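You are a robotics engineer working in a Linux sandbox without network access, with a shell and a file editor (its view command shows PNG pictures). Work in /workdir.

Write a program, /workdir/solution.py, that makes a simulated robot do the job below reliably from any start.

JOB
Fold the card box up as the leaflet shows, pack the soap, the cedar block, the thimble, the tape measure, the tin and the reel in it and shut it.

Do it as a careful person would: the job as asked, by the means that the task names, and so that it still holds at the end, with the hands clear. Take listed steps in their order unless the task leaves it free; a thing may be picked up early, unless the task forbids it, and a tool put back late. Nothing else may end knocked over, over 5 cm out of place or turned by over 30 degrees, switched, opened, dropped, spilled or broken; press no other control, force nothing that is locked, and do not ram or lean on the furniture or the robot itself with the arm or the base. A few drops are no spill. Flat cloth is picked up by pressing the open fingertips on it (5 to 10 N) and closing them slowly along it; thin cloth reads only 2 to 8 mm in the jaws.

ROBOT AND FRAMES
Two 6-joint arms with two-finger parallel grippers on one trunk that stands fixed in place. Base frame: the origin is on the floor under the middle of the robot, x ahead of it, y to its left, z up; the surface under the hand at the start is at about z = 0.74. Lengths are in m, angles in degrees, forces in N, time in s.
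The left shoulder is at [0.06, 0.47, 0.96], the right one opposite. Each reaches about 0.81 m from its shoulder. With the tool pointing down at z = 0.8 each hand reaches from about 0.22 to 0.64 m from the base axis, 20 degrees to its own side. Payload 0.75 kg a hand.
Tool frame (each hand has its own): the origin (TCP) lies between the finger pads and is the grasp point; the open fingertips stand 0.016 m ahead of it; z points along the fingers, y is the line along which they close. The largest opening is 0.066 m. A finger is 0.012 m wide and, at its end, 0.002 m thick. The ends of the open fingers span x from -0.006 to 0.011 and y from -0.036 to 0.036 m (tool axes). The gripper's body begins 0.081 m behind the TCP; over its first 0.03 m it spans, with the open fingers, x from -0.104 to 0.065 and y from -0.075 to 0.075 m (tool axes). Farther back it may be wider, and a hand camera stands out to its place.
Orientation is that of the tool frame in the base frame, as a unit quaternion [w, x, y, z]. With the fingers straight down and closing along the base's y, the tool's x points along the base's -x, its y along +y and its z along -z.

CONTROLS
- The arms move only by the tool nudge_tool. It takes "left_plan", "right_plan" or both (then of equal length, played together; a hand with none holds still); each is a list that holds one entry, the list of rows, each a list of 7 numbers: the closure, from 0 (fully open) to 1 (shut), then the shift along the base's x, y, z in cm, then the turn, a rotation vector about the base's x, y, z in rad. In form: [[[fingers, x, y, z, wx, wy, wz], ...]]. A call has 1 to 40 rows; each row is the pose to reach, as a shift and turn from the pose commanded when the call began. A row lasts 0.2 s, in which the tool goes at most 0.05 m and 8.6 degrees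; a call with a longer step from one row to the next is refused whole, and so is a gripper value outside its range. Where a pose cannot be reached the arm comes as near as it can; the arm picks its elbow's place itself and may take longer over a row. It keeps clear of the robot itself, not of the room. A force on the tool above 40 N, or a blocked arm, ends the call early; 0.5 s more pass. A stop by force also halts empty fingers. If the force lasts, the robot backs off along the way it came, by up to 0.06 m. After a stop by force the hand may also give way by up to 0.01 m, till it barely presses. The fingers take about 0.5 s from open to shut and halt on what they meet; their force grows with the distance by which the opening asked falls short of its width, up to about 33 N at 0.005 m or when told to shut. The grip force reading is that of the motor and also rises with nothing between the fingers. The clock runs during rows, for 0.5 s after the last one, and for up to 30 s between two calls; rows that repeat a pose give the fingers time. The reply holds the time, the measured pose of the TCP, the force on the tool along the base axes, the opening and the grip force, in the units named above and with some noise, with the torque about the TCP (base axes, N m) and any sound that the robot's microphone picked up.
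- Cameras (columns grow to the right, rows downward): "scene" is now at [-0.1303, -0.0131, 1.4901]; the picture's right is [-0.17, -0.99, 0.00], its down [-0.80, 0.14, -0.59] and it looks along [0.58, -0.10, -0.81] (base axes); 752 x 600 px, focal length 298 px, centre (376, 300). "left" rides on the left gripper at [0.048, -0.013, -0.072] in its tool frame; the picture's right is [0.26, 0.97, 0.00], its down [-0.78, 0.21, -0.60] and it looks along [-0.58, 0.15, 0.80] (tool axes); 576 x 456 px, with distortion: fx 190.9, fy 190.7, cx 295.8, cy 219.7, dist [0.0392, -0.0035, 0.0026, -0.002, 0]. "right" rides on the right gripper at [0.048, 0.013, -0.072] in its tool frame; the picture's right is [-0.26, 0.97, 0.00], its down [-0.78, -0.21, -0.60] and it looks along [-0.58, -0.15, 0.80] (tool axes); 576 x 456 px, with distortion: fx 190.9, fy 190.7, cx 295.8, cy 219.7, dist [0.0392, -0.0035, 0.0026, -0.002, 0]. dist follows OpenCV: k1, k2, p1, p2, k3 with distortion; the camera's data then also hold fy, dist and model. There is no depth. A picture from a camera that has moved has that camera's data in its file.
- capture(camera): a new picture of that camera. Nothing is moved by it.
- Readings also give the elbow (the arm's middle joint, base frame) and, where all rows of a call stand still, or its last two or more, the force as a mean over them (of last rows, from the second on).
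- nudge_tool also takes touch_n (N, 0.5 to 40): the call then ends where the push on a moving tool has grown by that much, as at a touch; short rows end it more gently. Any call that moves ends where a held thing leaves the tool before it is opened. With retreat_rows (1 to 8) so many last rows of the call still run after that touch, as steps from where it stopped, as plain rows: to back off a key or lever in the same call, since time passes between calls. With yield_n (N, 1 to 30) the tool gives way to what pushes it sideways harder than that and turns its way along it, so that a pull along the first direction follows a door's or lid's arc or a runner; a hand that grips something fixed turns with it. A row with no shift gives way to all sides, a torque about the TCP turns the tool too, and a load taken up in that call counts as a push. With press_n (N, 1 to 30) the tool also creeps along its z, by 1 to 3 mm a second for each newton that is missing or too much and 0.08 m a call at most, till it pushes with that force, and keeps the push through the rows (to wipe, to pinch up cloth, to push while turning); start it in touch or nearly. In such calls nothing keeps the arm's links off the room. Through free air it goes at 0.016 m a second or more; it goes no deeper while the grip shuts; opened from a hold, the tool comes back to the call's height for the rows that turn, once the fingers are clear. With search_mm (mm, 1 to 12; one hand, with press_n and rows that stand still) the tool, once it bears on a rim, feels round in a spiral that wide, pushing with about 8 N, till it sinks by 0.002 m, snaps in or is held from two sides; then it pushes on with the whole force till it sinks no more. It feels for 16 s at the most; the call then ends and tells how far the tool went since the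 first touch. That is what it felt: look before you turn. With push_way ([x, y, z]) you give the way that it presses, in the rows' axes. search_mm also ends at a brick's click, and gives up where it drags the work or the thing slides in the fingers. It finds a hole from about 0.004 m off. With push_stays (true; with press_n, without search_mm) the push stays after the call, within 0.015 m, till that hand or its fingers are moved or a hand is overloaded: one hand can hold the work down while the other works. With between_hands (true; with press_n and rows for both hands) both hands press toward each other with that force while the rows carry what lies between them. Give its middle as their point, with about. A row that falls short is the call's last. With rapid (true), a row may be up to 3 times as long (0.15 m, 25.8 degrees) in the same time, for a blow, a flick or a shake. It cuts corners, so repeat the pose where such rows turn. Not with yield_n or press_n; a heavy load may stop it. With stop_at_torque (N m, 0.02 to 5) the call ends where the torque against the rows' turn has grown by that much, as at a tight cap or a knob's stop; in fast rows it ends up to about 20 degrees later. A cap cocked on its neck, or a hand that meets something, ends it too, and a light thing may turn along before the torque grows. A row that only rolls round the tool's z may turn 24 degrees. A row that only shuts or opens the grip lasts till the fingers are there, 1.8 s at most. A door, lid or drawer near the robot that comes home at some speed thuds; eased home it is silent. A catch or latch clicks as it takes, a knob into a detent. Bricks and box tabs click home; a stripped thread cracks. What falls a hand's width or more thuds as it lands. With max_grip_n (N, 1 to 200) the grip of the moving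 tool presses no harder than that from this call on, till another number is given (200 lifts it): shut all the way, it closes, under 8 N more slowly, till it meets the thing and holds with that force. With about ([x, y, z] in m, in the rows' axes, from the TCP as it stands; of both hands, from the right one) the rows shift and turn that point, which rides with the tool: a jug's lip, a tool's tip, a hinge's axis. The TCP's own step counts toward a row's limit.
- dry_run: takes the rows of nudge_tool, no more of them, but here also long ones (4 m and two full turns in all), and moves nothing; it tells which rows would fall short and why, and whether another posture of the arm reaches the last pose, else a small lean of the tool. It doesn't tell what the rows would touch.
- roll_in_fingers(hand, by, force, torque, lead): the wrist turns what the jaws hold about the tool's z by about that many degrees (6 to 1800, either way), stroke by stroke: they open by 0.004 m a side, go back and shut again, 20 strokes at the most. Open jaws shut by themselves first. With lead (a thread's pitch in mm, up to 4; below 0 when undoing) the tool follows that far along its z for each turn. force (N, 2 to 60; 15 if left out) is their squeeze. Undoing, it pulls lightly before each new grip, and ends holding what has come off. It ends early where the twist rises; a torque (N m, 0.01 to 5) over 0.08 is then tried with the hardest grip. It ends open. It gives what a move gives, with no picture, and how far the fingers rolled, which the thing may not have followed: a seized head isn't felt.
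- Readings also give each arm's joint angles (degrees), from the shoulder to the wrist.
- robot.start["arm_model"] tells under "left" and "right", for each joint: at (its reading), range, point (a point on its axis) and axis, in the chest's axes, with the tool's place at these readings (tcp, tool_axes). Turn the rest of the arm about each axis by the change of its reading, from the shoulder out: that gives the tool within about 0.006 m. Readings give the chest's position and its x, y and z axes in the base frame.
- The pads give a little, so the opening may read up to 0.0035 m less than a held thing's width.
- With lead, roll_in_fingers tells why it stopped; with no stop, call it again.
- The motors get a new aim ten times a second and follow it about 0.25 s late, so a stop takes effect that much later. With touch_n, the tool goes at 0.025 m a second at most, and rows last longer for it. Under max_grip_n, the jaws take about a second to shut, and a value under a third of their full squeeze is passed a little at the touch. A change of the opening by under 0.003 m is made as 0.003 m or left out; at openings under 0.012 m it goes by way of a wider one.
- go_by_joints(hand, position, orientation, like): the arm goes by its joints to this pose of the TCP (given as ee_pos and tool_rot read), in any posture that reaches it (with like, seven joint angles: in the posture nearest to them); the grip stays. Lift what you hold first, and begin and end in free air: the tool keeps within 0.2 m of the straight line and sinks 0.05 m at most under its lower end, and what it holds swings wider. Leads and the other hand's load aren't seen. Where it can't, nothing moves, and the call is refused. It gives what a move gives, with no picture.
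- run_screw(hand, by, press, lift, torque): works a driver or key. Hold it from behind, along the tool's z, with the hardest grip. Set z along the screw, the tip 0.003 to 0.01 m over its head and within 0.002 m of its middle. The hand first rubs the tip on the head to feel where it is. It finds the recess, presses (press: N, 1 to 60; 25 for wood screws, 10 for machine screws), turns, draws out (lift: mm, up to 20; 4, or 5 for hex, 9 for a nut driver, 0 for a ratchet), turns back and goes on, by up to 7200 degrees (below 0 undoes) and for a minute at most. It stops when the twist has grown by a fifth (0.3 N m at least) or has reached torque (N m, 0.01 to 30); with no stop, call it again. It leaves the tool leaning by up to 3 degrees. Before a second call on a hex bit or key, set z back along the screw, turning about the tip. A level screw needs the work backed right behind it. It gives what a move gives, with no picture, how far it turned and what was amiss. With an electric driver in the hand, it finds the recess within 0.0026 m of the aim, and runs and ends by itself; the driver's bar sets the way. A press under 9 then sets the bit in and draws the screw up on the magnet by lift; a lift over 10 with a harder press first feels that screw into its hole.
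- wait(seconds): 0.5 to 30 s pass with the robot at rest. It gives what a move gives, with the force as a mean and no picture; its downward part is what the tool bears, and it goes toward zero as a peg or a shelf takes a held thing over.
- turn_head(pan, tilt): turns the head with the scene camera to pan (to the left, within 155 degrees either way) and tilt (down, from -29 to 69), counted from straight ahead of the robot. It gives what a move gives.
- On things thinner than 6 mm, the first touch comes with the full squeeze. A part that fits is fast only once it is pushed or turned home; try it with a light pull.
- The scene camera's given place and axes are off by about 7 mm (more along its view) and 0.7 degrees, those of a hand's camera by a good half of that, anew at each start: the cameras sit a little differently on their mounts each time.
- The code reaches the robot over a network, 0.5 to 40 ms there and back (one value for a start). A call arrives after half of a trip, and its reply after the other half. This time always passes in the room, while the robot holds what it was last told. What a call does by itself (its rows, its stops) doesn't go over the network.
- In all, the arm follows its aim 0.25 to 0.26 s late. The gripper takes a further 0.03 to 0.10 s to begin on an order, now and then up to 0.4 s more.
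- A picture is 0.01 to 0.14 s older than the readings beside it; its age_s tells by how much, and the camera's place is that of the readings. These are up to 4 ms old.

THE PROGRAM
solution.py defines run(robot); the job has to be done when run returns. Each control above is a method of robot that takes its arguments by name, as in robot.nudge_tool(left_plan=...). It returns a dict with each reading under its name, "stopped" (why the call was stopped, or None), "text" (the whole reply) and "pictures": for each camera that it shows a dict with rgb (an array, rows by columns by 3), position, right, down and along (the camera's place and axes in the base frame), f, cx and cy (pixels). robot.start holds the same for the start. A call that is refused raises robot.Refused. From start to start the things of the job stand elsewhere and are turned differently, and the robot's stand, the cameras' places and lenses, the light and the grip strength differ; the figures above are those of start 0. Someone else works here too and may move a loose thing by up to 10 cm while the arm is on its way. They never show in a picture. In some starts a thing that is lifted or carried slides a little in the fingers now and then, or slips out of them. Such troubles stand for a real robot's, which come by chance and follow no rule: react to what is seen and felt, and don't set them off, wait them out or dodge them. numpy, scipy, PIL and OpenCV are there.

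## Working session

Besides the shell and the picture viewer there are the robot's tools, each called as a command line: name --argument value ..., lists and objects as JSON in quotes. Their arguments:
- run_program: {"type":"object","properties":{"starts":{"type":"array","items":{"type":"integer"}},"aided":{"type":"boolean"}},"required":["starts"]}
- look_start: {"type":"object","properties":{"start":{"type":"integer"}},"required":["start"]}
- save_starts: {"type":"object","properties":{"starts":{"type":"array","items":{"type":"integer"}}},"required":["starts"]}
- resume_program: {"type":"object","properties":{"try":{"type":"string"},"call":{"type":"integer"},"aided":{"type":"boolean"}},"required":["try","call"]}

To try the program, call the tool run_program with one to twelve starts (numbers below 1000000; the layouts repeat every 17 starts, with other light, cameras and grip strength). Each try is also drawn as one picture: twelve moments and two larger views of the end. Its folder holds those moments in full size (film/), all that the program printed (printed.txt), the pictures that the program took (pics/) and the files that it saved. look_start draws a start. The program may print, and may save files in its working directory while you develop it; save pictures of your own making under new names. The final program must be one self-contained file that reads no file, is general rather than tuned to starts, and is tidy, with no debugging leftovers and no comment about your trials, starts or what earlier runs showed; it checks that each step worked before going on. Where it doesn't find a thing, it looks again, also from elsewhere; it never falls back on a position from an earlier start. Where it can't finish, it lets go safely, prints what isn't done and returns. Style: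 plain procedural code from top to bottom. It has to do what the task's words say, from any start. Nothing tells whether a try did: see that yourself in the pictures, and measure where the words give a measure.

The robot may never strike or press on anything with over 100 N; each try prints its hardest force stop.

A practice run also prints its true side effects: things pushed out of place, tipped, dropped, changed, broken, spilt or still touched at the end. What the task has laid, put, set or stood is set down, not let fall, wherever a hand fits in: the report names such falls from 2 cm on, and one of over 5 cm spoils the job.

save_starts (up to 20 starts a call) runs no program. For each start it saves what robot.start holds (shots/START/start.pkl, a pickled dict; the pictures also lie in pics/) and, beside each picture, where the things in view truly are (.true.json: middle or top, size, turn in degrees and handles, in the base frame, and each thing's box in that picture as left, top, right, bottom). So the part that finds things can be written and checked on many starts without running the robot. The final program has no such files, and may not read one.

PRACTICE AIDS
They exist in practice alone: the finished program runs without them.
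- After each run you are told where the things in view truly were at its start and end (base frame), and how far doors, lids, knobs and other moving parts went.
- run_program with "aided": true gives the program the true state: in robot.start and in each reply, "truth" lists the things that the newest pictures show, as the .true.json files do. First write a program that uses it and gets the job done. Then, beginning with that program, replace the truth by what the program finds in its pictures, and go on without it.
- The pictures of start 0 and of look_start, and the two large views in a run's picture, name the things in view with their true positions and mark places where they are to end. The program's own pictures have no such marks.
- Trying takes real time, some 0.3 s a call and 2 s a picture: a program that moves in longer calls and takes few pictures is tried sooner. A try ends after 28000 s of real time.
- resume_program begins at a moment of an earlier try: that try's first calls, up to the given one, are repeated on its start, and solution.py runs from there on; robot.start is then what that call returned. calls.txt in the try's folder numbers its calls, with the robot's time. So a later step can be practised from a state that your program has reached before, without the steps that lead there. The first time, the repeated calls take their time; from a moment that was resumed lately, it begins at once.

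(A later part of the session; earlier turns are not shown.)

```bash
cd /workdir; cat src/4_about.py src/6_holding.py src/7_folding.py src/8_main.py
```

```text
# ---------------------------------------------------------------- getting about

def clear_height():
    """How high over the table the fingertips travel, given how tall the box is."""
    if 'pose' not in S['state']:
        return .17
    return max(.13, np.einsum('pj,pkj->pk', placements(S['state'])[:, 2], CORNERS).max() - TABLE + .08)


def way_up(hand, pose, straight):
    """Two poses over this one: straight up, and at travelling height drawn toward the shoulder."""
    tip, tool = pose[:2]
    more = max(0, TABLE + clear_height() - tip[2] - straight)
    inward = unit([.06 - tip[0], .47 * SIDE[hand] - tip[1], 0])
    return [(tip + straight * UP, tool), (tip + (straight + more) * UP + .3 * more * inward, tool)]


def posture(hand, poses):
    """Joint angles from which the arm can go through these poses clear of the furniture, or None."""
    for twist in (0, np.pi):
        path = [np.array([0, 0, 0, twist, 0, 0])]
        for tip, tool, *_ in poses:
            q = inverse(hand, tip, tool, path[-1])
            x, y, z = (tip + BODY @ tool.T).T
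            if (q is None or np.any(q < LIMITS[:, 0] + .09) or np.any(q > LIMITS[:, 1] - .08) or abs(q[4]) < .25
                    or (len(path) > 1 and (np.abs(q - path[-1]).max() > 2 or q[4] * path[-1][4] < 0))
                    or q[2] < .38 or z.min() < TABLE + .004 or np.any((x < .195) & (z < .85))
                    or np.any((x > S['leaflet'] + .2 * (z - TABLE) - .005) & (np.abs(y) < .25))):
                break
            path.append(q)
        else:
            return path[1]
    return None


def leave(hand, straight=.05):
    """Lets go of any push and lifts the hand to travelling height."""
    tip = S['aim'][hand][0]
    if tip[2] < TABLE + clear_height() - .005:
        straight = min(straight, TABLE + clear_height() - tip[2])
        move({hand: [(tip + .005 * UP, None, None, NONE)] + way_up(hand, S['aim'][hand], straight)}, step=.03)


def arrive(hand, pose, near, straight):
    """Comes to a halt this far straight over the pose."""
    low, high = way_up(hand, pose, straight)
    leave(hand)
    jump(hand, *high, near)
    move({hand: [(*high, pose[2]), low]}, step=.03)


def choose(hand, options, poses, straight=.05):
    """The first option whose poses the arm can reach from above, and the posture for it."""
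    for option in options:
        path = poses(option)
        near = posture(hand, way_up(hand, path[0], straight)[::-1] + path)
        if near is not None:
            return option, near
    raise RuntimeError(f'the {hand} hand finds no way to reach its work')


def approach(hand, options, poses, gap=0, straight=.05):
    """Takes the hand to gap over the start of a path, which a look from nearby corrects; returns that path."""
    option, near = choose(hand, options, poses, straight)
    arrive(hand, poses(option)[0], near, straight)
    before = S['state']['pose']
    look([hand])
    if np.linalg.norm((S['state']['pose'] - before)[:2]) > .015:
        raise RuntimeError('the box has moved')
    path = poses(option)
    go(hand, path[0][0] + gap * UP, path[0][1])
    settle(hand)
    return path


def stand_back(hand):
    """Takes the hand out of the scene camera's view of the table."""
    tip = here(hand)[0]
    if tip[2] < 1.03 or abs(tip[1]) < .45:
        leave(hand)
        jump(hand, np.array([.33, .5 * SIDE[hand], 1.06]), frame(-UP, -X))


def overview():
    for hand in SIDE:
        stand_back(hand)
    return take('scene')


def calibrate():
    """Finds the blank, and from views of it how the cameras and the joint readings are off."""
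    for hand in SIDE:
        resume(hand)
    for pan, tilt in ((0, 50), (8, 56), (-8, 44)):
        call('turn_head', pan=pan, tilt=tilt)
        views = [overview()]
        if find_blank(views[0]):
            break
    else:
        raise RuntimeError('the blank was not found')
    for hand, s in SIDE.items():
        for tip, fingers, side in (((.36, .16, .90), (.2, -.5, -1), (-1, 0, 0)), ((.40, .07, .87), (0, -.5, -1), (0, 1, 0)),
                                   ((.42, .10, .88), (0, -.8, -1), (1, 1.2, 0)), ((.40, .14, .85), (0, -1.2, -1), (0, 1, 0)),
                                   ((.33, .02, .88), (.6, -.4, -1), (-1, 0, 0))):
            jump(hand, np.multiply(tip, [1, s, 1]), frame(np.multiply(fingers, [1, s, 1]), np.multiply(side, [1, s, 1])))
            views.append(take(hand))
        S['state'][hand + ' mount'] = finger_mount(views[-5:])
        stand_back(hand)
    arm = np.radians([1, .5, .5, 3, 3, 3])
    for reaches in ((35, 25, 15, 10, 6, 4, 3), (50, 35, 20, 12, 6, 4, 3)):
        refine(views, {'pose': [.02, .02, 3], 'left': arm, 'right': arm, 'scene mount': SCENE_SLACK}, reaches)
        if min(matched([view]) for view in views) > .5:
            survey(views[0])
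            return
    raise RuntimeError('the cameras do not agree on the blank')


# ---------------------------------------------------------------- holding and shifting the box

def grip(point, fingers, across, opening, side, push=NONE, finger=1):
    """A pose from box-frame terms: a fingertip at point (or with finger 0 the middle between both),
    the other one further along across, the camera toward side."""
    fingers = unit(fingers)
    jaws = unit(across - fingers * (across @ fingers))
    x = np.cross(jaws, fingers)
    tool = frame(toward(fingers), toward(x * np.sign(x @ side)))
    return at(*(point + finger * jaws * opening / 2)), tool, closure(opening), toward(push)


def inward(hand):
    """The way from a hand's side to the middle of the box."""
    return Y if hand == S['front'] else -Y


def watch(hand, expected, distance=.13):
    """Looks at the box with the scene camera and from over it with this hand's."""
    leave(hand)
    jump(hand, at(*(clear_height() * UP - distance * inward(hand))), frame(-UP, toward(-inward(hand))))
    go(hand, grip=.9)
    look(['scene', hand], expected)


def is_at(goal):
    return np.all(np.abs(S['state']['pose'] - goal) < [.007, .015, 3])


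def pin(hand):
    """Sets the fingertips on the box's floor."""
    def poses(tilt):
        c, s = cs(tilt)
        tool = frame(np.array([0, -SIDE[hand] * s, -c]), SIDE[hand] * Y)
        return [(at(*((CARD + .005 * s) * UP - .06 * inward(hand))), tool, .9)]

    if hand not in S['pins']:
        pose, = approach(hand, (40, 30, 50, 20), poses, .006, .07)
        go(hand, pose[0], push=-7 * UP, step=.003)
        S['pins'].append(hand)


def let_go(hand):
    if S['clamp'] and S['clamp'][0] == hand:
        go(hand, push=NONE)
        go(hand, grip=.55, hold=2)
        S['clamp'] = None
    if hand in S['pins']:
        S['pins'].remove(hand)
    leave(hand, .07)


def slide(goal, holder):
    """Slides the card under both hands to the goal, where the holder goes on pressing it down."""
    for _ in range(4):
        if is_at(goal):
            break
        paths = {}
        for hand in SIDE:
            pin(hand)
        start = S['state']['pose']
        for hand in SIDE:
            point = np.linalg.solve(box_frame(start), [*S['aim'][hand][0], 1])
            tips = [box_frame(start + t * (goal - start))[:3] @ point for t in np.linspace(0, 1, 7)]
            pull = 2 * unit(tips[-1] - tips[0]) - 7 * UP
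            paths[hand] = [(tips[0], None, .9, -7 * UP)] + [(tip, None, None, pull) for tip in tips[1:]]
            paths[hand].append((None, None, None, -7 * UP))
        move(paths, step=.01)
        S['state']['pose'] = np.array(goal, float)
        look(['scene', *SIDE])
    pin(holder)
    if S['aim'][holder][2] > .5:
        go(holder, push=-3 * UP)
        go(holder, grip=closure(.04), hold=1)
    S['press'] = 18
    go(holder, push=-S['press'] * UP)
    let_go(OTHER[holder])


def braced(hand, path, **options):
    """Moves a hand while the other one, which holds the box, answers its sideways push."""
    answer = [(None, None, None, -S['press'] * UP - .7 * pose[3] * [1, 1, 0]) for pose in path]
    move({hand: path, OTHER[hand]: answer}, **options)


def wall_pose(angle, push=NONE, lift=0, opening=0):
    """The pose of the hand that clamps the near wall; lift tips the card up at the other hand's end."""
    hand, tilt = S['clamp']
    way = inward(hand)
    y, reach = (-.03, -.18) if hand == S['front'] else (.015, .3)
    axes, origin = panel('near side', {'near side': angle})
    pivot = np.array([.0965, reach, 0])
    tipped = rot(np.cross(way, UP) * 2 * lift) @ rot(3 * lift * Y)
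    point = tipped @ (axes @ [.118, y, CARD / 2] + origin - pivot) + pivot
    fingers = way * cs(tilt)[1] - axes[:, 0] * cs(tilt)[0]
    return grip(point, tipped @ fingers, tipped @ axes[:, 2], opening, -way, push, 0)


def clamp(hand):
    """Takes hold of the near wall."""
    def poses(tilt):
        S['clamp'] = hand, tilt
        return [wall_pose(S['state']['near side'], opening=.03), wall_pose(92)]

    if not S['clamp'] or S['clamp'][0] != hand:
        for either in SIDE:
            let_go(either)
        approach(hand, (35, 30, 40, 25, 45, 20), poses, 0, .07)
        go(hand, grip=1., hold=4, max_grip_n=25)
        if not .001 < width(hand) < .006:
            raise RuntimeError('the near wall is not in the fingers')


def press_wall(angle, press):
    S['press'], S['state']['near side'] = press, angle
    move({S['clamp'][0]: [wall_pose(angle, -press * UP)]}, step=.004, turn=3)


def tow(goal):
    """Takes the box by its near wall to the goal and presses it down there."""
    hand, angle = S['front'], S['state']['near side']
    clamp(hand)
    for _ in range(3):
        if is_at(goal):
            break
        start, path = S['state']['pose'], []
        for t in np.linspace(0, 1, 7):
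            S['state']['pose'] = start + t * (goal - start)
            path.append(wall_pose(angle, .5 * UP))
        move({hand: path}, step=.012)
        settle(hand)
        look(['scene', hand])
    press_wall(angle, 12)


# ---------------------------------------------------------------- folding: sides, ears and front

def crack(end):
    """Starts a side's fold: one finger bears on the floor, the other lifts the side by its edge."""
    hand, out = S['front'], ENDS[end] * X

    def pose(tilt, roll, opening, inset, height, press):
        (c, s), (upright, lean) = cs(roll), cs(tilt)
        point = out * (.145 - inset) - .062 * Y + (height + .005 * lean) * UP
        return grip(point, (out * s - UP * c) * upright + Y * lean, out * c + UP * s, opening, -Y, -press * UP)

    def poses(tilt):
        options.append(tilt)
        return [pose(tilt, -5, OPEN, .062, .006, 3), pose(tilt, -5, OPEN, .065, .006, 2), pose(tilt, 13, .06, .06, .003, 0)]

    options = []
    move({hand: approach(hand, (0, 3, 6, 9, 12), poses, .008)[:2]}, step=.002)
    tilt, inset = options[-1], (at(*(.145 * out)) - here(hand)[0]) @ toward(out) + OPEN / 2
    move({hand: [pose(tilt, -2, OPEN, inset, .003, 18)]}, step=.002, turn=2)
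    go(hand, grip=1., hold=4, max_grip_n=11)
    span, reached = width(hand), 0
    for roll, dwell in ((6.5, 5), (9.5, 14), (12, 6)):
        tip, tool, _, push = pose(tilt, roll, span, inset, .003, 18)
        go(hand, tip, tool, 1., push, turn=2)
        call('wait', seconds=dwell)
        status(hand, 'crack %s' % roll)
        if span < .05 or width(hand) < span - .005:
            break
        reached = roll
    go(hand, grip=closure(width(hand) + .006), hold=1)
    leave(hand)
    return reached > 0


def sweep(end):
    """Gets a fingertip under a side's edge and folds it well past upright."""
    hand, out, peak = S['front'], ENDS[end] * X, 134

    def poses(tilt):
        def pose(angle, radius, push):
            (c, s), (upright, lean) = cs(np.interp(angle, [40, 90], [-18, 0])), cs(tilt)
            point = out * (.0965 + radius * cs(angle)[0]) - .04 * Y + UP * (radius * cs(angle)[1] + .005 * lean + .0005)
            return grip(point, (out * s - UP * c) * upright + Y * lean, -out * c - UP * s, .03, -Y, push)

        def push(angle):
            c, s = cs(angle)
            return np.interp(angle, [0, 15, 45], [.8, 2.5, 4.1]) * (UP * c - out * s) - np.interp(angle, [0, 25, 60], [7, 5, 0]) * out

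        return ([pose(0, .0545, -UP), pose(0, .0445, -3 * out), pose(0, .0445, -7 * out)]
                + [pose(a, np.interp(a, [15, 50], [.0445, .0415]), push(a)) for a in np.linspace(0, peak, 34)]
                + [pose(peak - 20, .0415, push(peak) / 3), pose(peak / 2, .0445, NONE)])

    path = approach(hand, range(0, 50, 5), poses, .006)
    braced(hand, path[:3], step=.003)
    braced(hand, path[3:-2])
    call('wait', seconds=14)
    braced(hand, path[-2:])


def fold_side(end):
    name = end + ' side'
    slide([max(.448, S['edge'] + .16) if end == 'near' else max(.352, S['edge'] + .05), .06, 0], S['lid'])
    if S['state'][name] > 8 or crack(end):
        sweep(end)
        watch(S['front'], {name: 80})


def fold_ear(name):
    """Pushes an ear round, low on its face, while the other hand holds the floor."""
    side, (x, y), (_, v) = CREASES[name]
    hand, s, peak = S['front' if v < 0 else 'lid'], np.sign(x), 140

    def poses(tilt):
        def pose(angle, push):
            axes, origin = panel(name, {name: angle, side: np.interp(angle, [70, peak], [S['state'][side], 92])})
            fingers = -Y * v * cs(tilt)[1] - UP * cs(tilt)[0] - .14 * s * X
            return grip(axes @ [s * .113, y + v * .04, -.002] + origin, fingers, -s * X, .04, Y * v, axes[:, 2] * push)

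        start = S['state'][name]
        return ([pose(start - 25, 0)] + [pose(a, 1.5) for a in np.linspace(start, peak, 20)]
                + [pose(a, 0) for a in np.linspace(peak - 15, peak - 70, 4)])

    slide([.413, .02, 0], OTHER[hand])
    path = approach(hand, (30, 35, 40, 25, 45, 50, 55, 20, 15), poses, .006, .06)
    move({hand: path[:-4]})
    call('wait', seconds=12)
    move({hand: path[-4:]})
    watch(hand, {name: 86, side: 75})


def slanted(y, z, slope, opening, push=NONE):
    """A pose of the front hand with its lower finger at this place of the box's middle plane."""
    c, s = cs(slope)
    return grip(np.array([0, y, z]), Y * c - UP * s, Y * s + UP * c, opening, X, push)


def fold_front():
    """The lid hand tips the card up, so that the front hand can take the front wall by its faces and raise it."""
    hand, holder = S['front'], S['lid']

    def raised(angle):
        slope, (c, s) = np.interp(angle, [0, 40, 92], [45, 55, 92]), cs(angle)
        return slanted(-.0815 - .048 * c - .01 * cs(slope)[0], .0015 + .048 * s + .01 * cs(slope)[1], slope, 0, 5 * (s * Y + c * UP))

    if not S['clamp']:
        slide([max(.415, S['edge'] + .11), .02, 0], holder)
    clamp(holder)
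    rest = S['state']['near side']
    approach(hand, [45], lambda slope: [slanted(-.23, .003, slope, .06), raised(40), raised(92)], .002)
    move({holder: [wall_pose(rest, UP, .025)]}, step=.004)
    move({hand: [slanted(-.165, .003, 45, .06)]}, step=.008)
    move({holder: [wall_pose(rest, -4 * UP)]}, step=.004)
    press_wall(92, 10)
    braced(hand, [slanted(-.16, .002, 45, .03, 2 * Y - UP), slanted(-.138, .003, 45, .02, 3 * Y - UP)], step=.004)
    braced(hand, [slanted(-.14, .007, 45, 0, Y)], hold=4, max_grip_n=20)
    status(hand, 'front gripped')
    if width(hand) < .001:
        raise RuntimeError('the front wall is not in the fingers')
    braced(hand, [raised(angle) for angle in range(4, 93, 4)])
    call('wait', seconds=10)
    braced(hand, [raised(80), raised(70)])
    go(hand, grip=.5, push=NONE, hold=3)
    leave(hand, .07)
    watch(hand, {'front': 51, 'inner': 5}, .17)


def roll_wall():
    """Folds the inner wall over the ears with the upper finger while the lower one backs the front wall."""
    hand = S['front']

    def pose(front, top, inner, radius, slope, opening, push, gap=0):
        axes, origin = panel('inner', {'front': front, 'top': top, 'inner': inner})
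        point, (c, s) = axes @ [0, -.1365 - radius, -gap] + origin, cs(slope)
        if opening is None:
            opening, push = max(.004, (point[1] + .083) / s), 4 * Y + axes[2, 2] * push * UP
        else:
            push = axes[:, 2] * push
        return grip(point, Y * c - UP * s, -Y * s - UP * c, opening, X, push)

    def poses(slope):
        front, top = S['state']['front'], S['state']['top'] + S['state']['inner']
        return ([pose(front, top, 0, .033, slope, .06, 0, .018)]
                + [pose(a, top, 0, .033, slope, .06, 2) for a in np.linspace(front, 90, 5)]
                + [pose(90, a, 5, .033, np.interp(a, [20, 85], [slope, 60]), .06, 6) for a in np.linspace(top, 85, 10)]
                + [pose(90, 90, a, .033, np.interp(a, [0, 80], [60, 90]), None, 7) for a in np.linspace(5, 90, 18)])

    clamp(S['lid'])
    press_wall(92, 10)
    path = approach(hand, (40, 46), poses, 0, .04)
    braced(hand, path, step=.006, max_grip_n=25)
    go(hand, grip=1., hold=5)
    status(hand, 'rolled')
    if not .006 < width(hand) < .014:
        raise RuntimeError('the inner wall has not come round')
    S['state'].update(front=90., top=70., inner=110.)


# ---------------------------------------------------------------- the job

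def begin(robot):
    S.clear()
    S.update(robot=robot, reply=robot.start, clicks=0, tint={}, mounts={}, sent={}, q={}, way={}, trim={}, spots={}, packed=[],
             holding=None, pins=[], clamp=None, aim={hand: (None, None, 0., NONE) for hand in SIDE},
             state={**{name: 0. for name in CREASES},
                    **{key: np.zeros(6) for key in ('left', 'right', 'left mount', 'right mount', 'scene mount')}})


def withdraw(hand):
    """Sets down what the hand holds, opens it and draws it back the way its fingers point."""
    tip, tool = here(hand)
    if tip[2] > TABLE + clear_height() - .02 and S['holding'] != hand:
        return
    try:
        if S['holding'] == hand and width(hand) > .008:
            go(hand, tip * [1, 1, 0] + (TABLE + .006) * UP, tool, step=.005, touch_n=6)
    except RuntimeError:
        pass
    for retreat in (.05 * tool[:, 2], -.04 * UP, NONE):
        try:
            tip = here(hand)[0]
            go(hand, tip, tool, closure(width(hand) + .016), NONE, hold=2)
            go(hand, tip - retreat, step=.01)
            return leave(hand)
        except RuntimeError:
            resume(hand)


def recover(creases):
    """Takes both hands off the work and looks at it afresh."""
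    holders = S['pins'] + list(S['clamp'] or [])
    for hand in sorted(SIDE, key=lambda hand: hand in holders):
        withdraw(hand)
    S.update(holding=None, pins=[], clamp=None)
    if 'pose' in S['state']:
        stand_back(S['lid'])
        watch(S['front'], {name: S['state'][name] for name in creases}, .17)


def achieve(step, *arguments, angles={}):
    """Repeats a step till it tells of success or the creases have at least these angles."""
    for left in range(5, -1, -1):
        if angles and all(S['state'][name] >= angle for name, angle in angles.items()):
            return
        try:
            if left and step(*arguments):
                return
        except RuntimeError as trouble:
            print(f'{step.__name__}: {trouble}')
            recover(angles)
    raise RuntimeError(' '.join([step.__name__, *arguments]) + ' did not succeed')
```

```bash
cd /workdir; cat src/3_table.py src/5_things.py; cat dev/x.py dev/hook.py dev/mk.sh dev/l.sh dev/rs.py dev/dvv.py
```

```text
# ---------------------------------------------------------------- the table and what stands on it

# length, width, height, whether round, and the test for its colours
THINGS = {
    'soap': (.058, .036, .020, False, lambda light, warm, grey, odd: (warm > .9) & (grey < -1.5)),
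    'reel': (.030, .030, .024, True,
             lambda light, warm, grey, odd: (np.abs(odd) > 1).any(-1) & (warm < 1.45) & (grey < .3) & ((warm > .5) | (grey < -.7))),
    'tin': (.042, .042, .019, True, lambda light, warm, grey, odd: (warm < -.5) | ((light > .3) & (warm < .6) & (grey > .4))),
    'cedar block': (.056, .030, .018, False, lambda light, warm, grey, odd: (warm > 1.45) & (grey > -.1) & (grey < 1.1)),
    'tape measure': (.046, .046, .017, True, lambda light, warm, grey, odd: (warm > 1.6) & (grey > 1.3)),
    'thimble': (.019, .019, .023, True, lambda light, warm, grey, odd: (odd[..., 0] > .7) & (grey > -.3))}
SCENE_SLACK = [.015, .01, .02, .012, .012, .012]


def top_view(view, x_range, y_range, height, step):
    """The picture as seen from above at this height: the grid's points and the image on it."""
    x, y = np.meshgrid(np.arange(*x_range, step), np.arange(*y_range, step), indexing='ij')
    points = np.dstack([x, y, np.full_like(x, TABLE + height)])
    return points, sample(view['image'], project(view, points, *camera(view, S['state'])))


def disc(radius):
    return cv2.getStructuringElement(cv2.MORPH_ELLIPSE, (2 * int(radius) + 1,) * 2)


def largest(mask):
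    count, labels, stats, _ = cv2.connectedComponentsWithStats(mask.astype(np.uint8))
    if count < 2:
        raise RuntimeError('nothing of the expected colour is in the picture')
    return labels == 1 + stats[1:, cv2.CC_STAT_AREA].argmax()


def survey(view):
    """Finds the table's edges and the leaflet; returns the points of the table that card covers."""
    points, image = top_view(view, (.18, .85), (-.75, .75), 0, .003)
    table = cv2.morphologyEx(is_table(image).astype(np.uint8), cv2.MORPH_OPEN, disc(2)) > 0
    x, y = points[:, 0, 0], points[0, :, 1]
    S['edge'] = x[table[:, np.abs(y) < .45].mean(1) > .2].min()
    across = y[table[(x > S['edge']) & (x < S['edge'] + .3)].mean(0) > .3]
    S['ends'] = across.min(), across.max()
    white = (image[..., 0] > np.median(image[table, 0]) + .4) & (image[..., 2] > .4) & (np.abs(points[..., 1]) < .4)
    leaflet = points[largest(cv2.morphologyEx(white.astype(np.uint8), cv2.MORPH_CLOSE, disc(1)))]
    S['leaflet'] = leaflet[:, 0].min()
    S['leaflet outline'] = cv2.convexHull(leaflet[:, :2].astype(np.float32))[:, 0]
    card = is_card(image) & (points[..., 0] > S['edge'] + .01) & (np.abs(points[..., 1]) < .4)
    return points[largest(cv2.morphologyEx(card.astype(np.uint8), cv2.MORPH_OPEN, disc(2)))][:, :2]


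def find_blank(view):
    """Finds the flat blank, and by the side on which its lid lies gives each hand its part."""
    covered = survey(view)
    axis = np.linalg.eigh(np.cov(covered.T))[1][:, 1]
    found, unfitted = [], S['state']
    for hand, m in SIDE.items():
        S['front'] = hand
        lid_way = axis * -np.sign(m * axis[1])
        middle = covered.mean(0) - .06 * lid_way
        S['state'] = {**unfitted, 'pose': np.array([middle[0], m * middle[1], np.degrees(np.arcsin(lid_way[0]))])}
        refine([view], {'pose': [.03, .03, 8], 'scene mount': SCENE_SLACK}, (12, 8, 5, 3))
        found.append((agreement([view], S['state']), hand, S['state']))
    _, S['front'], S['state'] = max(found, key=lambda f: f[0])
    S['lid'] = OTHER[S['front']]
    return matched([view]) > .8


def outside_of(outline, points):
    """How far each point lies outside a convex outline (counter-clockwise)."""
    sides = unit(np.roll(outline, -1, 0) - outline)
    normals = np.column_stack([sides[:, 1], -sides[:, 0]])
    return (points[..., :2] @ normals.T - (normals * outline).sum(1)).max(-1)


def locate(name, view, near=None):
    """Where the picture shows a thing, near a place or anywhere on the table: (x, y, turn) or None."""
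    length, breadth, height, _, colours = THINGS[name]
    level = height / 2
    if name == 'thimble':  # it mirrors the table, so only its dome stands out
        length, breadth, height, level = .014, .014, .005, .020
    step = .002 if view['name'] == 'scene' else .001
    window = ((.18, .85), (-.75, .75)) if near is None else near[:2, None] + [-.15, .15]
    points, image = top_view(view, *window, level, step)
    origin = camera(view, S['state'])[0]
    levels = np.clip(image * [40, 30, 30] + [0, 100, 128], 0, 255).astype(np.uint8)
    usual = (cv2.medianBlur(levels, 2 * int(.026 / step) + 1) - np.array([0, 100, 128])) / [40, 30, 30]
    odd = (image - usual) / [.13, .3, .35]
    mask = colours(image[..., 0] - np.median(image[..., 0][is_table(image)]), image[..., 1], image[..., 2], odd)
    rays = points[::2, ::2] - origin
    box = (cast(placements(S['state']), origin, rays.reshape(-1, 3))[0] >= 0).reshape(rays.shape[:2])
    box = cv2.dilate(cv2.resize(box.astype(np.uint8), mask.shape[::-1], interpolation=0), disc(.004 / step))
    ground = origin + (points - origin) * (TABLE - origin[2]) / (TABLE + level - origin[2])
    mask &= ((points[..., 0] > S['edge']) & (points[..., 1] > S['ends'][0]) & (points[..., 1] < S['ends'][1])
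             & (outside_of(S['leaflet outline'], ground) > .004) & (box == 0))
    for other, spot in S['spots'].items():
        if name == 'thimble' and other != name:
            mask &= np.linalg.norm(points[..., :2] - spot[:2], axis=-1) > .5 * THINGS[other][1] + .008
    core, inner, ring = (disc(r / step) for r in (.55 * breadth, .5 * length + .009, .5 * length + .018))
    ring -= np.pad(inner, (len(ring) - len(inner)) // 2)
    clutter = 1.3 * mask + (.5 if name == 'thimble' else .25) * (2 - is_table(usual) - is_table(image))
    score = (cv2.filter2D(mask.astype(np.float32), -1, core / core.sum())
             - cv2.filter2D(clutter.astype(np.float32), -1, ring / ring.sum()))
    middle = points[np.unravel_index(score.argmax(), score.shape)]
    if score.max() < .2:
        return None
    distance = np.linalg.norm(points - middle, axis=-1)
    labels = cv2.connectedComponents((mask & (distance < .6 * length + .014)).astype(np.uint8))[1]
    blob = np.isin(labels, labels[mask & (distance < .55 * breadth)])
    moments = cv2.moments(cv2.convexHull(points[blob][:, :2].astype(np.float32)))
    slant = height * (middle - origin)[:2] / (origin[2] - middle[2])
    if not (.12 if name == 'thimble' else .3) < moments['m00'] / (breadth * (length + np.linalg.norm(slant))) < 1.7:
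        return None
    spread = np.array([[moments['mu20'], moments['mu11']], [moments['mu11'], moments['mu02']]]) / moments['m00']
    long_way = np.linalg.eigh(spread - np.outer(slant, slant) / 12)[1][:, 1]
    return np.array([moments['m10'] / moments['m00'], moments['m01'] / moments['m00'],
                     np.degrees(np.arctan2(long_way[1], long_way[0]))])


# ---------------------------------------------------------------- moving the things

def spot_things(view):
    """Notes where the scene picture shows the things that are not packed yet."""
    for name in THINGS:
        spot = None if name in S['packed'] else locate(name, view)
        if spot is not None:
            S['spots'][name] = spot
        else:
            S['spots'].pop(name, None)


def seek(name):
    """Finds a thing with the scene camera, or else with the hands' cameras."""
    spot_things(overview())
    for hand, s in SIDE.items():
        for x, y in ((.40, .36), (.52, .36), (.48, .12), (.27, .30)):
            if name not in S['spots']:
                leave(hand)
                jump(hand, np.array([x, s * y, TABLE + clear_height() + .03]), frame(np.array([.3, -s * .2, -1]), -X))
                spot = locate(name, take(hand), np.array([x + .07, s * y]))
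                if spot is not None:
                    S['spots'][name] = spot
        stand_back(hand)
    if name not in S['spots']:
        raise RuntimeError(f'the {name} was not found')


def room(name, point):
    """How far a point of the table is from the other things."""
    return min([np.linalg.norm(spot[:2] - point[:2]) - .55 * THINGS[other][0]
                for other, spot in S['spots'].items() if other != name], default=1)


def grasps(name, spot):
    """Ways to take a thing, the best first: tool axes, the width taken and the jaws' direction in degrees."""
    length, breadth, _, is_round, _ = THINGS[name]
    ways = [(breadth, a) for a in range(0, 180, 15)] if is_round else [(breadth, spot[2] + 90), (length, spot[2])]
    found = []
    for span, angle in ways:
        jaws = np.array([*cs(angle), 0])
        gap = min(room(name, spot + s * jaws * min(OPEN, span + .026) / 2) for s in (1, -1))
        for tilt in (0, 10, -10, 20, -20, 30, -30, 38, -38, 45, -45, 52, -52):
            fingers = np.cross(jaws, UP) * cs(tilt)[1] - UP * cs(tilt)[0]
            cost = abs(tilt) + abs(angle - 90) / 30 + 50 * (span > breadth) + 6000 * max(0, .018 - gap)
            found += [(cost, frame(fingers, s * np.cross(jaws, fingers)), span, angle) for s in (1, -1)]
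    return [way[1:] for way in sorted(found, key=lambda way: way[0])]


def parking_places(name, hand):
    """Free places beside the working area, the nearest first."""
    ends = S['ends'][0] + .045, S['ends'][1] - .045
    places = [np.array([x, y, TABLE]) for x in np.arange(max(.29, S['edge'] + .05), .63, .015)
              for y in SIDE[hand] * np.array([.40, .425, .45, .48]) if ends[0] < y < ends[1]]
    return sorted((p for p in places if room(name, p) > .055), key=lambda p: np.linalg.norm(p[:2] - S['spots'][name][:2]))


def carrying_path(name, spot, tool, place, turn, height):
    """Poses from over the thing down to it, across at this height and down to its place."""
    low = (.004 if name == 'tape measure' else .006) * UP + .005 * abs(tool[2, 0]) * UP + .004 * tool[:, 2] * [1, 1, 0]
    start, end = np.array([*spot[:2], TABLE]) + low, place + rot(turn * UP) @ low
    across = [(start + t * (end - start) + height * UP, rot(t * turn * UP) @ tool) for t in np.linspace(0, 1, 7)]
    return [(start - .07 * tool[:, 2], tool), (start, tool)] + across + [(end, across[-1][1])]


def plan_carry(name, hand, places, line, height):
    """A grasp and a path to one of the places, where the thing lies along line (degrees), or None."""
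    spot = S['spots'][name]
    for tool, span, angle in grasps(name, spot):
        if posture(hand, carrying_path(name, spot, tool, np.array([*spot[:2], TABLE]), 0, .03)[:3]) is None:
            continue
        lengthwise = span > THINGS[name][1]
        turn = wrap(2 * np.radians(line + 90 * (not lengthwise) - angle)) / 2
        turns = [turn, turn - np.pi * np.sign(turn)]
        if all(place[2] == TABLE for place in places):
            turns += [0, .6, -.6, 1.2, -1.2]
        elif lengthwise:
            continue
        for turn in turns:
            for place in places:
                path = carrying_path(name, spot, tool, place, turn, height)
                near = posture(hand, way_up(hand, path[0], .02)[::-1] + path)
                if near is not None:
                    return path, span, near
    return None


def carry(name, hand, planner):
    """Takes a thing where the hand's camera last saw it and sets it down as the planner says."""
    plan = planner()
    for _ in range(4):
        if plan is None:
            return False
        expected, (path, span, near) = S['spots'][name], plan
        arrive(hand, (*path[0], closure(span + .026)), near, .02)
        spot = locate(name, take(hand), expected)
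        if spot is None:
            raise RuntimeError(f'the {name} is not where it was seen')
        S['spots'][name] = spot
        plan = planner()
        if plan and np.linalg.norm(spot[:2] - expected[:2]) < .02 and np.abs(plan[2] - near).max() < .5:
            break
    else:
        raise RuntimeError(f'the {name} is not seen twice at one place')
    path, span, _ = plan
    move({hand: [path[0], (path[1][0] - .02 * path[1][1][:, 2],)]}, step=.015)
    settle(hand)
    go(hand, path[1][0], step=.008)
    go(hand, grip=1., hold=2, max_grip_n=10)
    if not -.007 < width(hand) - span < .008:
        raise RuntimeError(f'the {name} is not in the fingers')
    S['holding'] = hand
    move({hand: path[2:-1] + [(path[-1][0] + .02 * UP,)]}, loaded=True)
    settle(hand)
    if width(hand) < span - .008:
        raise RuntimeError(f'the {name} has slipped out')
    go(hand, path[-1][0], push=-1.5 * UP, step=.004, hold=1)
    go(hand, grip=closure(width(hand) + .011), push=NONE, hold=2)
    S['holding'] = None
    S['spots'][name] = np.array([*path[-1][0][:2], 0])
    leave(hand, .06)
    return True


def nearest_hand(name):
    return 'left' if S['spots'][name][1] > 0 else 'right'


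def set_aside(name):
    if name not in S['spots']:
        seek(name)
    hand = nearest_hand(name)
    if not carry(name, hand, lambda: plan_carry(name, hand, parking_places(name, hand)[:30:2], 0, .04)):
        raise RuntimeError(f'the {name} is out of reach')


def clear_table():
    """Sets aside what stands where the box is to be folded; tells whether there was nothing left to move."""
    spot_things(overview())
    for name in THINGS:
        if name not in S['spots']:
            seek(name)
    in_the_way = [name for name, (x, y, _) in S['spots'].items() if abs(y) < .365 and x < max(.67, S['edge'] + .38)]
    for name in in_the_way:
        set_aside(name)
    return not in_the_way


def run(robot):
    begin(robot); t=time.time()
    try:
        calibrate(); report('calibrated',0); achieve(clear_table); mark('clear')
        for e in ENDS: achieve(fold_side,e,angles={e+' side':65}); mark(e)
        for n in('near back ear','far back ear','near front ear','far front ear'): achieve(fold_ear,n,angles={n:70})
        mark('ears'); achieve(fold_front,angles={'front':35}); mark('front'); roll_wall(); call('capture',camera='scene'); report('rolled',D['n']-1,[]); mark('rolled')
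    except Exception: log(traceback.format_exc()[-300:])
    log(time.time()-t)


# ================= DEV HOOK (not part of the final program)
import pickle, os, time, traceback, base64
D={'n':0,'T':{},'f':open('log.txt','w'),'marks':{}}
os.makedirs('dv',exist_ok=True); np.set_printoptions(precision=3,suppress=True,linewidth=200)
def log(*a): D['f'].write('%d %.0fs '%(D['n'],S['reply'].get('clock',0))+' '.join(str(x) for x in a)+'\n'); D['f'].flush()
_call=call
def call(name,**k):
    try: r=_call(name,**k)
    except RuntimeError as e: D['n']+=1; log('REFUSED',str(e)[:200]); raise
    D['n']+=1
    for t in r.get('truth') or []: D['T'][t['name']]=dict(t,n=D['n'])
    for l in r['text'].split('\n'):
        if l.split(':')[0].split('_')[0] not in('clock','left','right','chest position','chest axes','head pan, tilt','taken','truth','stops so far','stops') and 'allow a turn' not in l and 'stops so far' not in l: log('   !',l[:130])
    if name=='capture':
        pickle.dump(dict(cam=k['camera'],n=D['n'],pic=r['pictures'][k['camera']],r={a:b for a,b in S['reply'].items() if a not in('pictures','text','truth')},truth=r.get('truth'),
          S={a:b for a,b in S.items() if a not in('robot','reply')}),open('dv/%04d.pkl'%D['n'],'wb'))
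    return r
TN={'front':'front wall','top':'wall top','inner':'inner wall','back':'back wall','lid':'lid','flap':'lid flap'}
def tname(n):
    if n in TN: return 'card box '+TN[n]
    near='right' if S['front']=='left' else 'left'
    return 'card box '+n.replace('near',near).replace('far',OTHER[near]).replace('wing','lid wing')
def short(n): return n.replace(' front ear','FE').replace(' back ear','BE').replace('near','n').replace('far','f').replace(' side','S').replace(' wing','W')
def report(tag,since,names=None):
    st=S['state']; o=[]; b=D['T'].get('card box')
    for n in CREASES:
        t=D['T'].get(tname(n)); t=t['now'] if t and t['n']>since else None
        if names is not None and n in names or (t is not None and abs(t-st[n])>5) or (names is None and st[n]): o.append('%s %.0f'%(short(n),st[n])+('?' if t is None else '(%.0f)'%t))
    e=''
    if b and b['n']>since:
        m=SIDE[S['front']]; tr=np.array([b['centre'][0],m*b['centre'][1],m*((b['yaw']+(0 if m>0 else 180))%360-180)]); e='err %.0f %.0f %.1f'%tuple((st['pose']-tr)*[1000,1000,1])+(' tilt %d'%b['tilt'] if b['tilt'] else '')
    log(tag,'%.3f %.3f %.1f'%tuple(st['pose']),e,'|',' '.join(o))
if 'look' in globals():
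    _look=look
    def look(*a,**k):
        n=D['n']; r=-1
        try: r=_look(*a,**k); return r
        finally: report('look %s %.2f'%(''.join(c[0] for c in a[0]),r),n,list(a[1]) if len(a)>1 else [])
_locate=locate
def locate(name,view,near=None,**k):
    r=_locate(name,view,near,**k); t=D['T'].get(name)
    if r is None or view['name']!='scene' or (t and np.linalg.norm(r[:2]-t['centre'][:2])>.007):
        log('locate',name,view['name'],r,'' if r is None or not t else 'err %s %s'%(np.round(1000*(r[:2]-t['centre'][:2]),1),'' if THINGS[name][3] else round((r[2]-t['yaw']+90)%180-90)),'' if not t else t['centre'] if r is None else '', 'TILT' if t and t['tilt']>5 else '')
    return r
_choose=choose
def choose(hand,options,poses,*a,**k):
    r=_choose(hand,options,poses,*a,**k); log('   chose',poses.__qualname__.split('.')[0],r[0]); return r
def status(h,tag=''):
    B=box_frame(S['state']['pose'])[:3,:3]; p=here(h)[0]
    log('  ',tag,h[0],'tip',np.round(1000*B.T@(p-at(0,0,0)),1),'err',np.round(1000*B.T@(p-S['aim'][h][0]),1),'F',np.round(B.T@S['reply'][h+'_force']),'w',width(h))
def mark(name):
    D['marks'][name]=pickle.dumps(({k:v for k,v in S.items() if k not in('robot','reply')},D['n'])); pickle.dump(D['marks'],open('marks.pkl','wb')); log('MARK',name)
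def restore(robot):
    s,D['n']=pickle.loads(base64.b64decode(STATE)); S.update(s); S.update(robot=robot,reply=robot.start)
def print(*a): log('PRINT',*a)
#!/bin/bash
# mk.sh [dev files] : sources + hook + given dev files -> solution.py
cd /workdir/dev; cat ../src/[1-9]_*.py hook.py "$@" > ../solution.py; python3 -m py_compile ../solution.py
#!/bin/bash
# l.sh N [grep -v pattern]: logs of the last N runs
for d in $(ls -d /workdir/runs/* | tail -${1:-1}); do echo "== $(basename $d)"; grep -vE "${2:-^$}" $d/log.txt | cut -c1-190; done
import sys,glob,pickle,base64
run=glob.glob(f'/workdir/runs/{sys.argv[1]}*')[0]; M=pickle.load(open(run+'/marks.pkl','rb')); b=M[sys.argv[2]]
open('/workdir/dev/st.py','w').write('STATE=%r\n'%base64.b64encode(b)); print(run.split('/')[-1],pickle.loads(b)[1],list(M))
# dvv.py COLS SCALE run:n ... : logged pictures with the state's outline
exec(open('/workdir/dev/off.py').read()); ims=[]
for a in sys.argv[3:]:
    run,n=a.split(':'); run=glob.glob(f'/workdir/runs/{run}*')[0].split('/')[-1] if '_' not in run else run
    for k in n.split(','):
        e=dv1(run,int(k)); adopt(e); v=feed(e); im=draw(v,e['pic'],S['state'],1 if e['cam']!='scene' else 2)
        if e['cam']=='scene':
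            u=(2*project(v,at(0,.05,.04),*camera(v,S['state']))).astype(int); im=im[max(0,u[1]-171):u[1]+171,max(0,u[0]-216):u[0]+216].copy()
        cv2.putText(im,'%d %s'%(e['n'],e['cam']),(5,20),0,.6,(255,255,0),2); ims.append(im)
s=float(sys.argv[2]); sheet(ims,int(sys.argv[1]),(int(576*s),int(456*s)))
```

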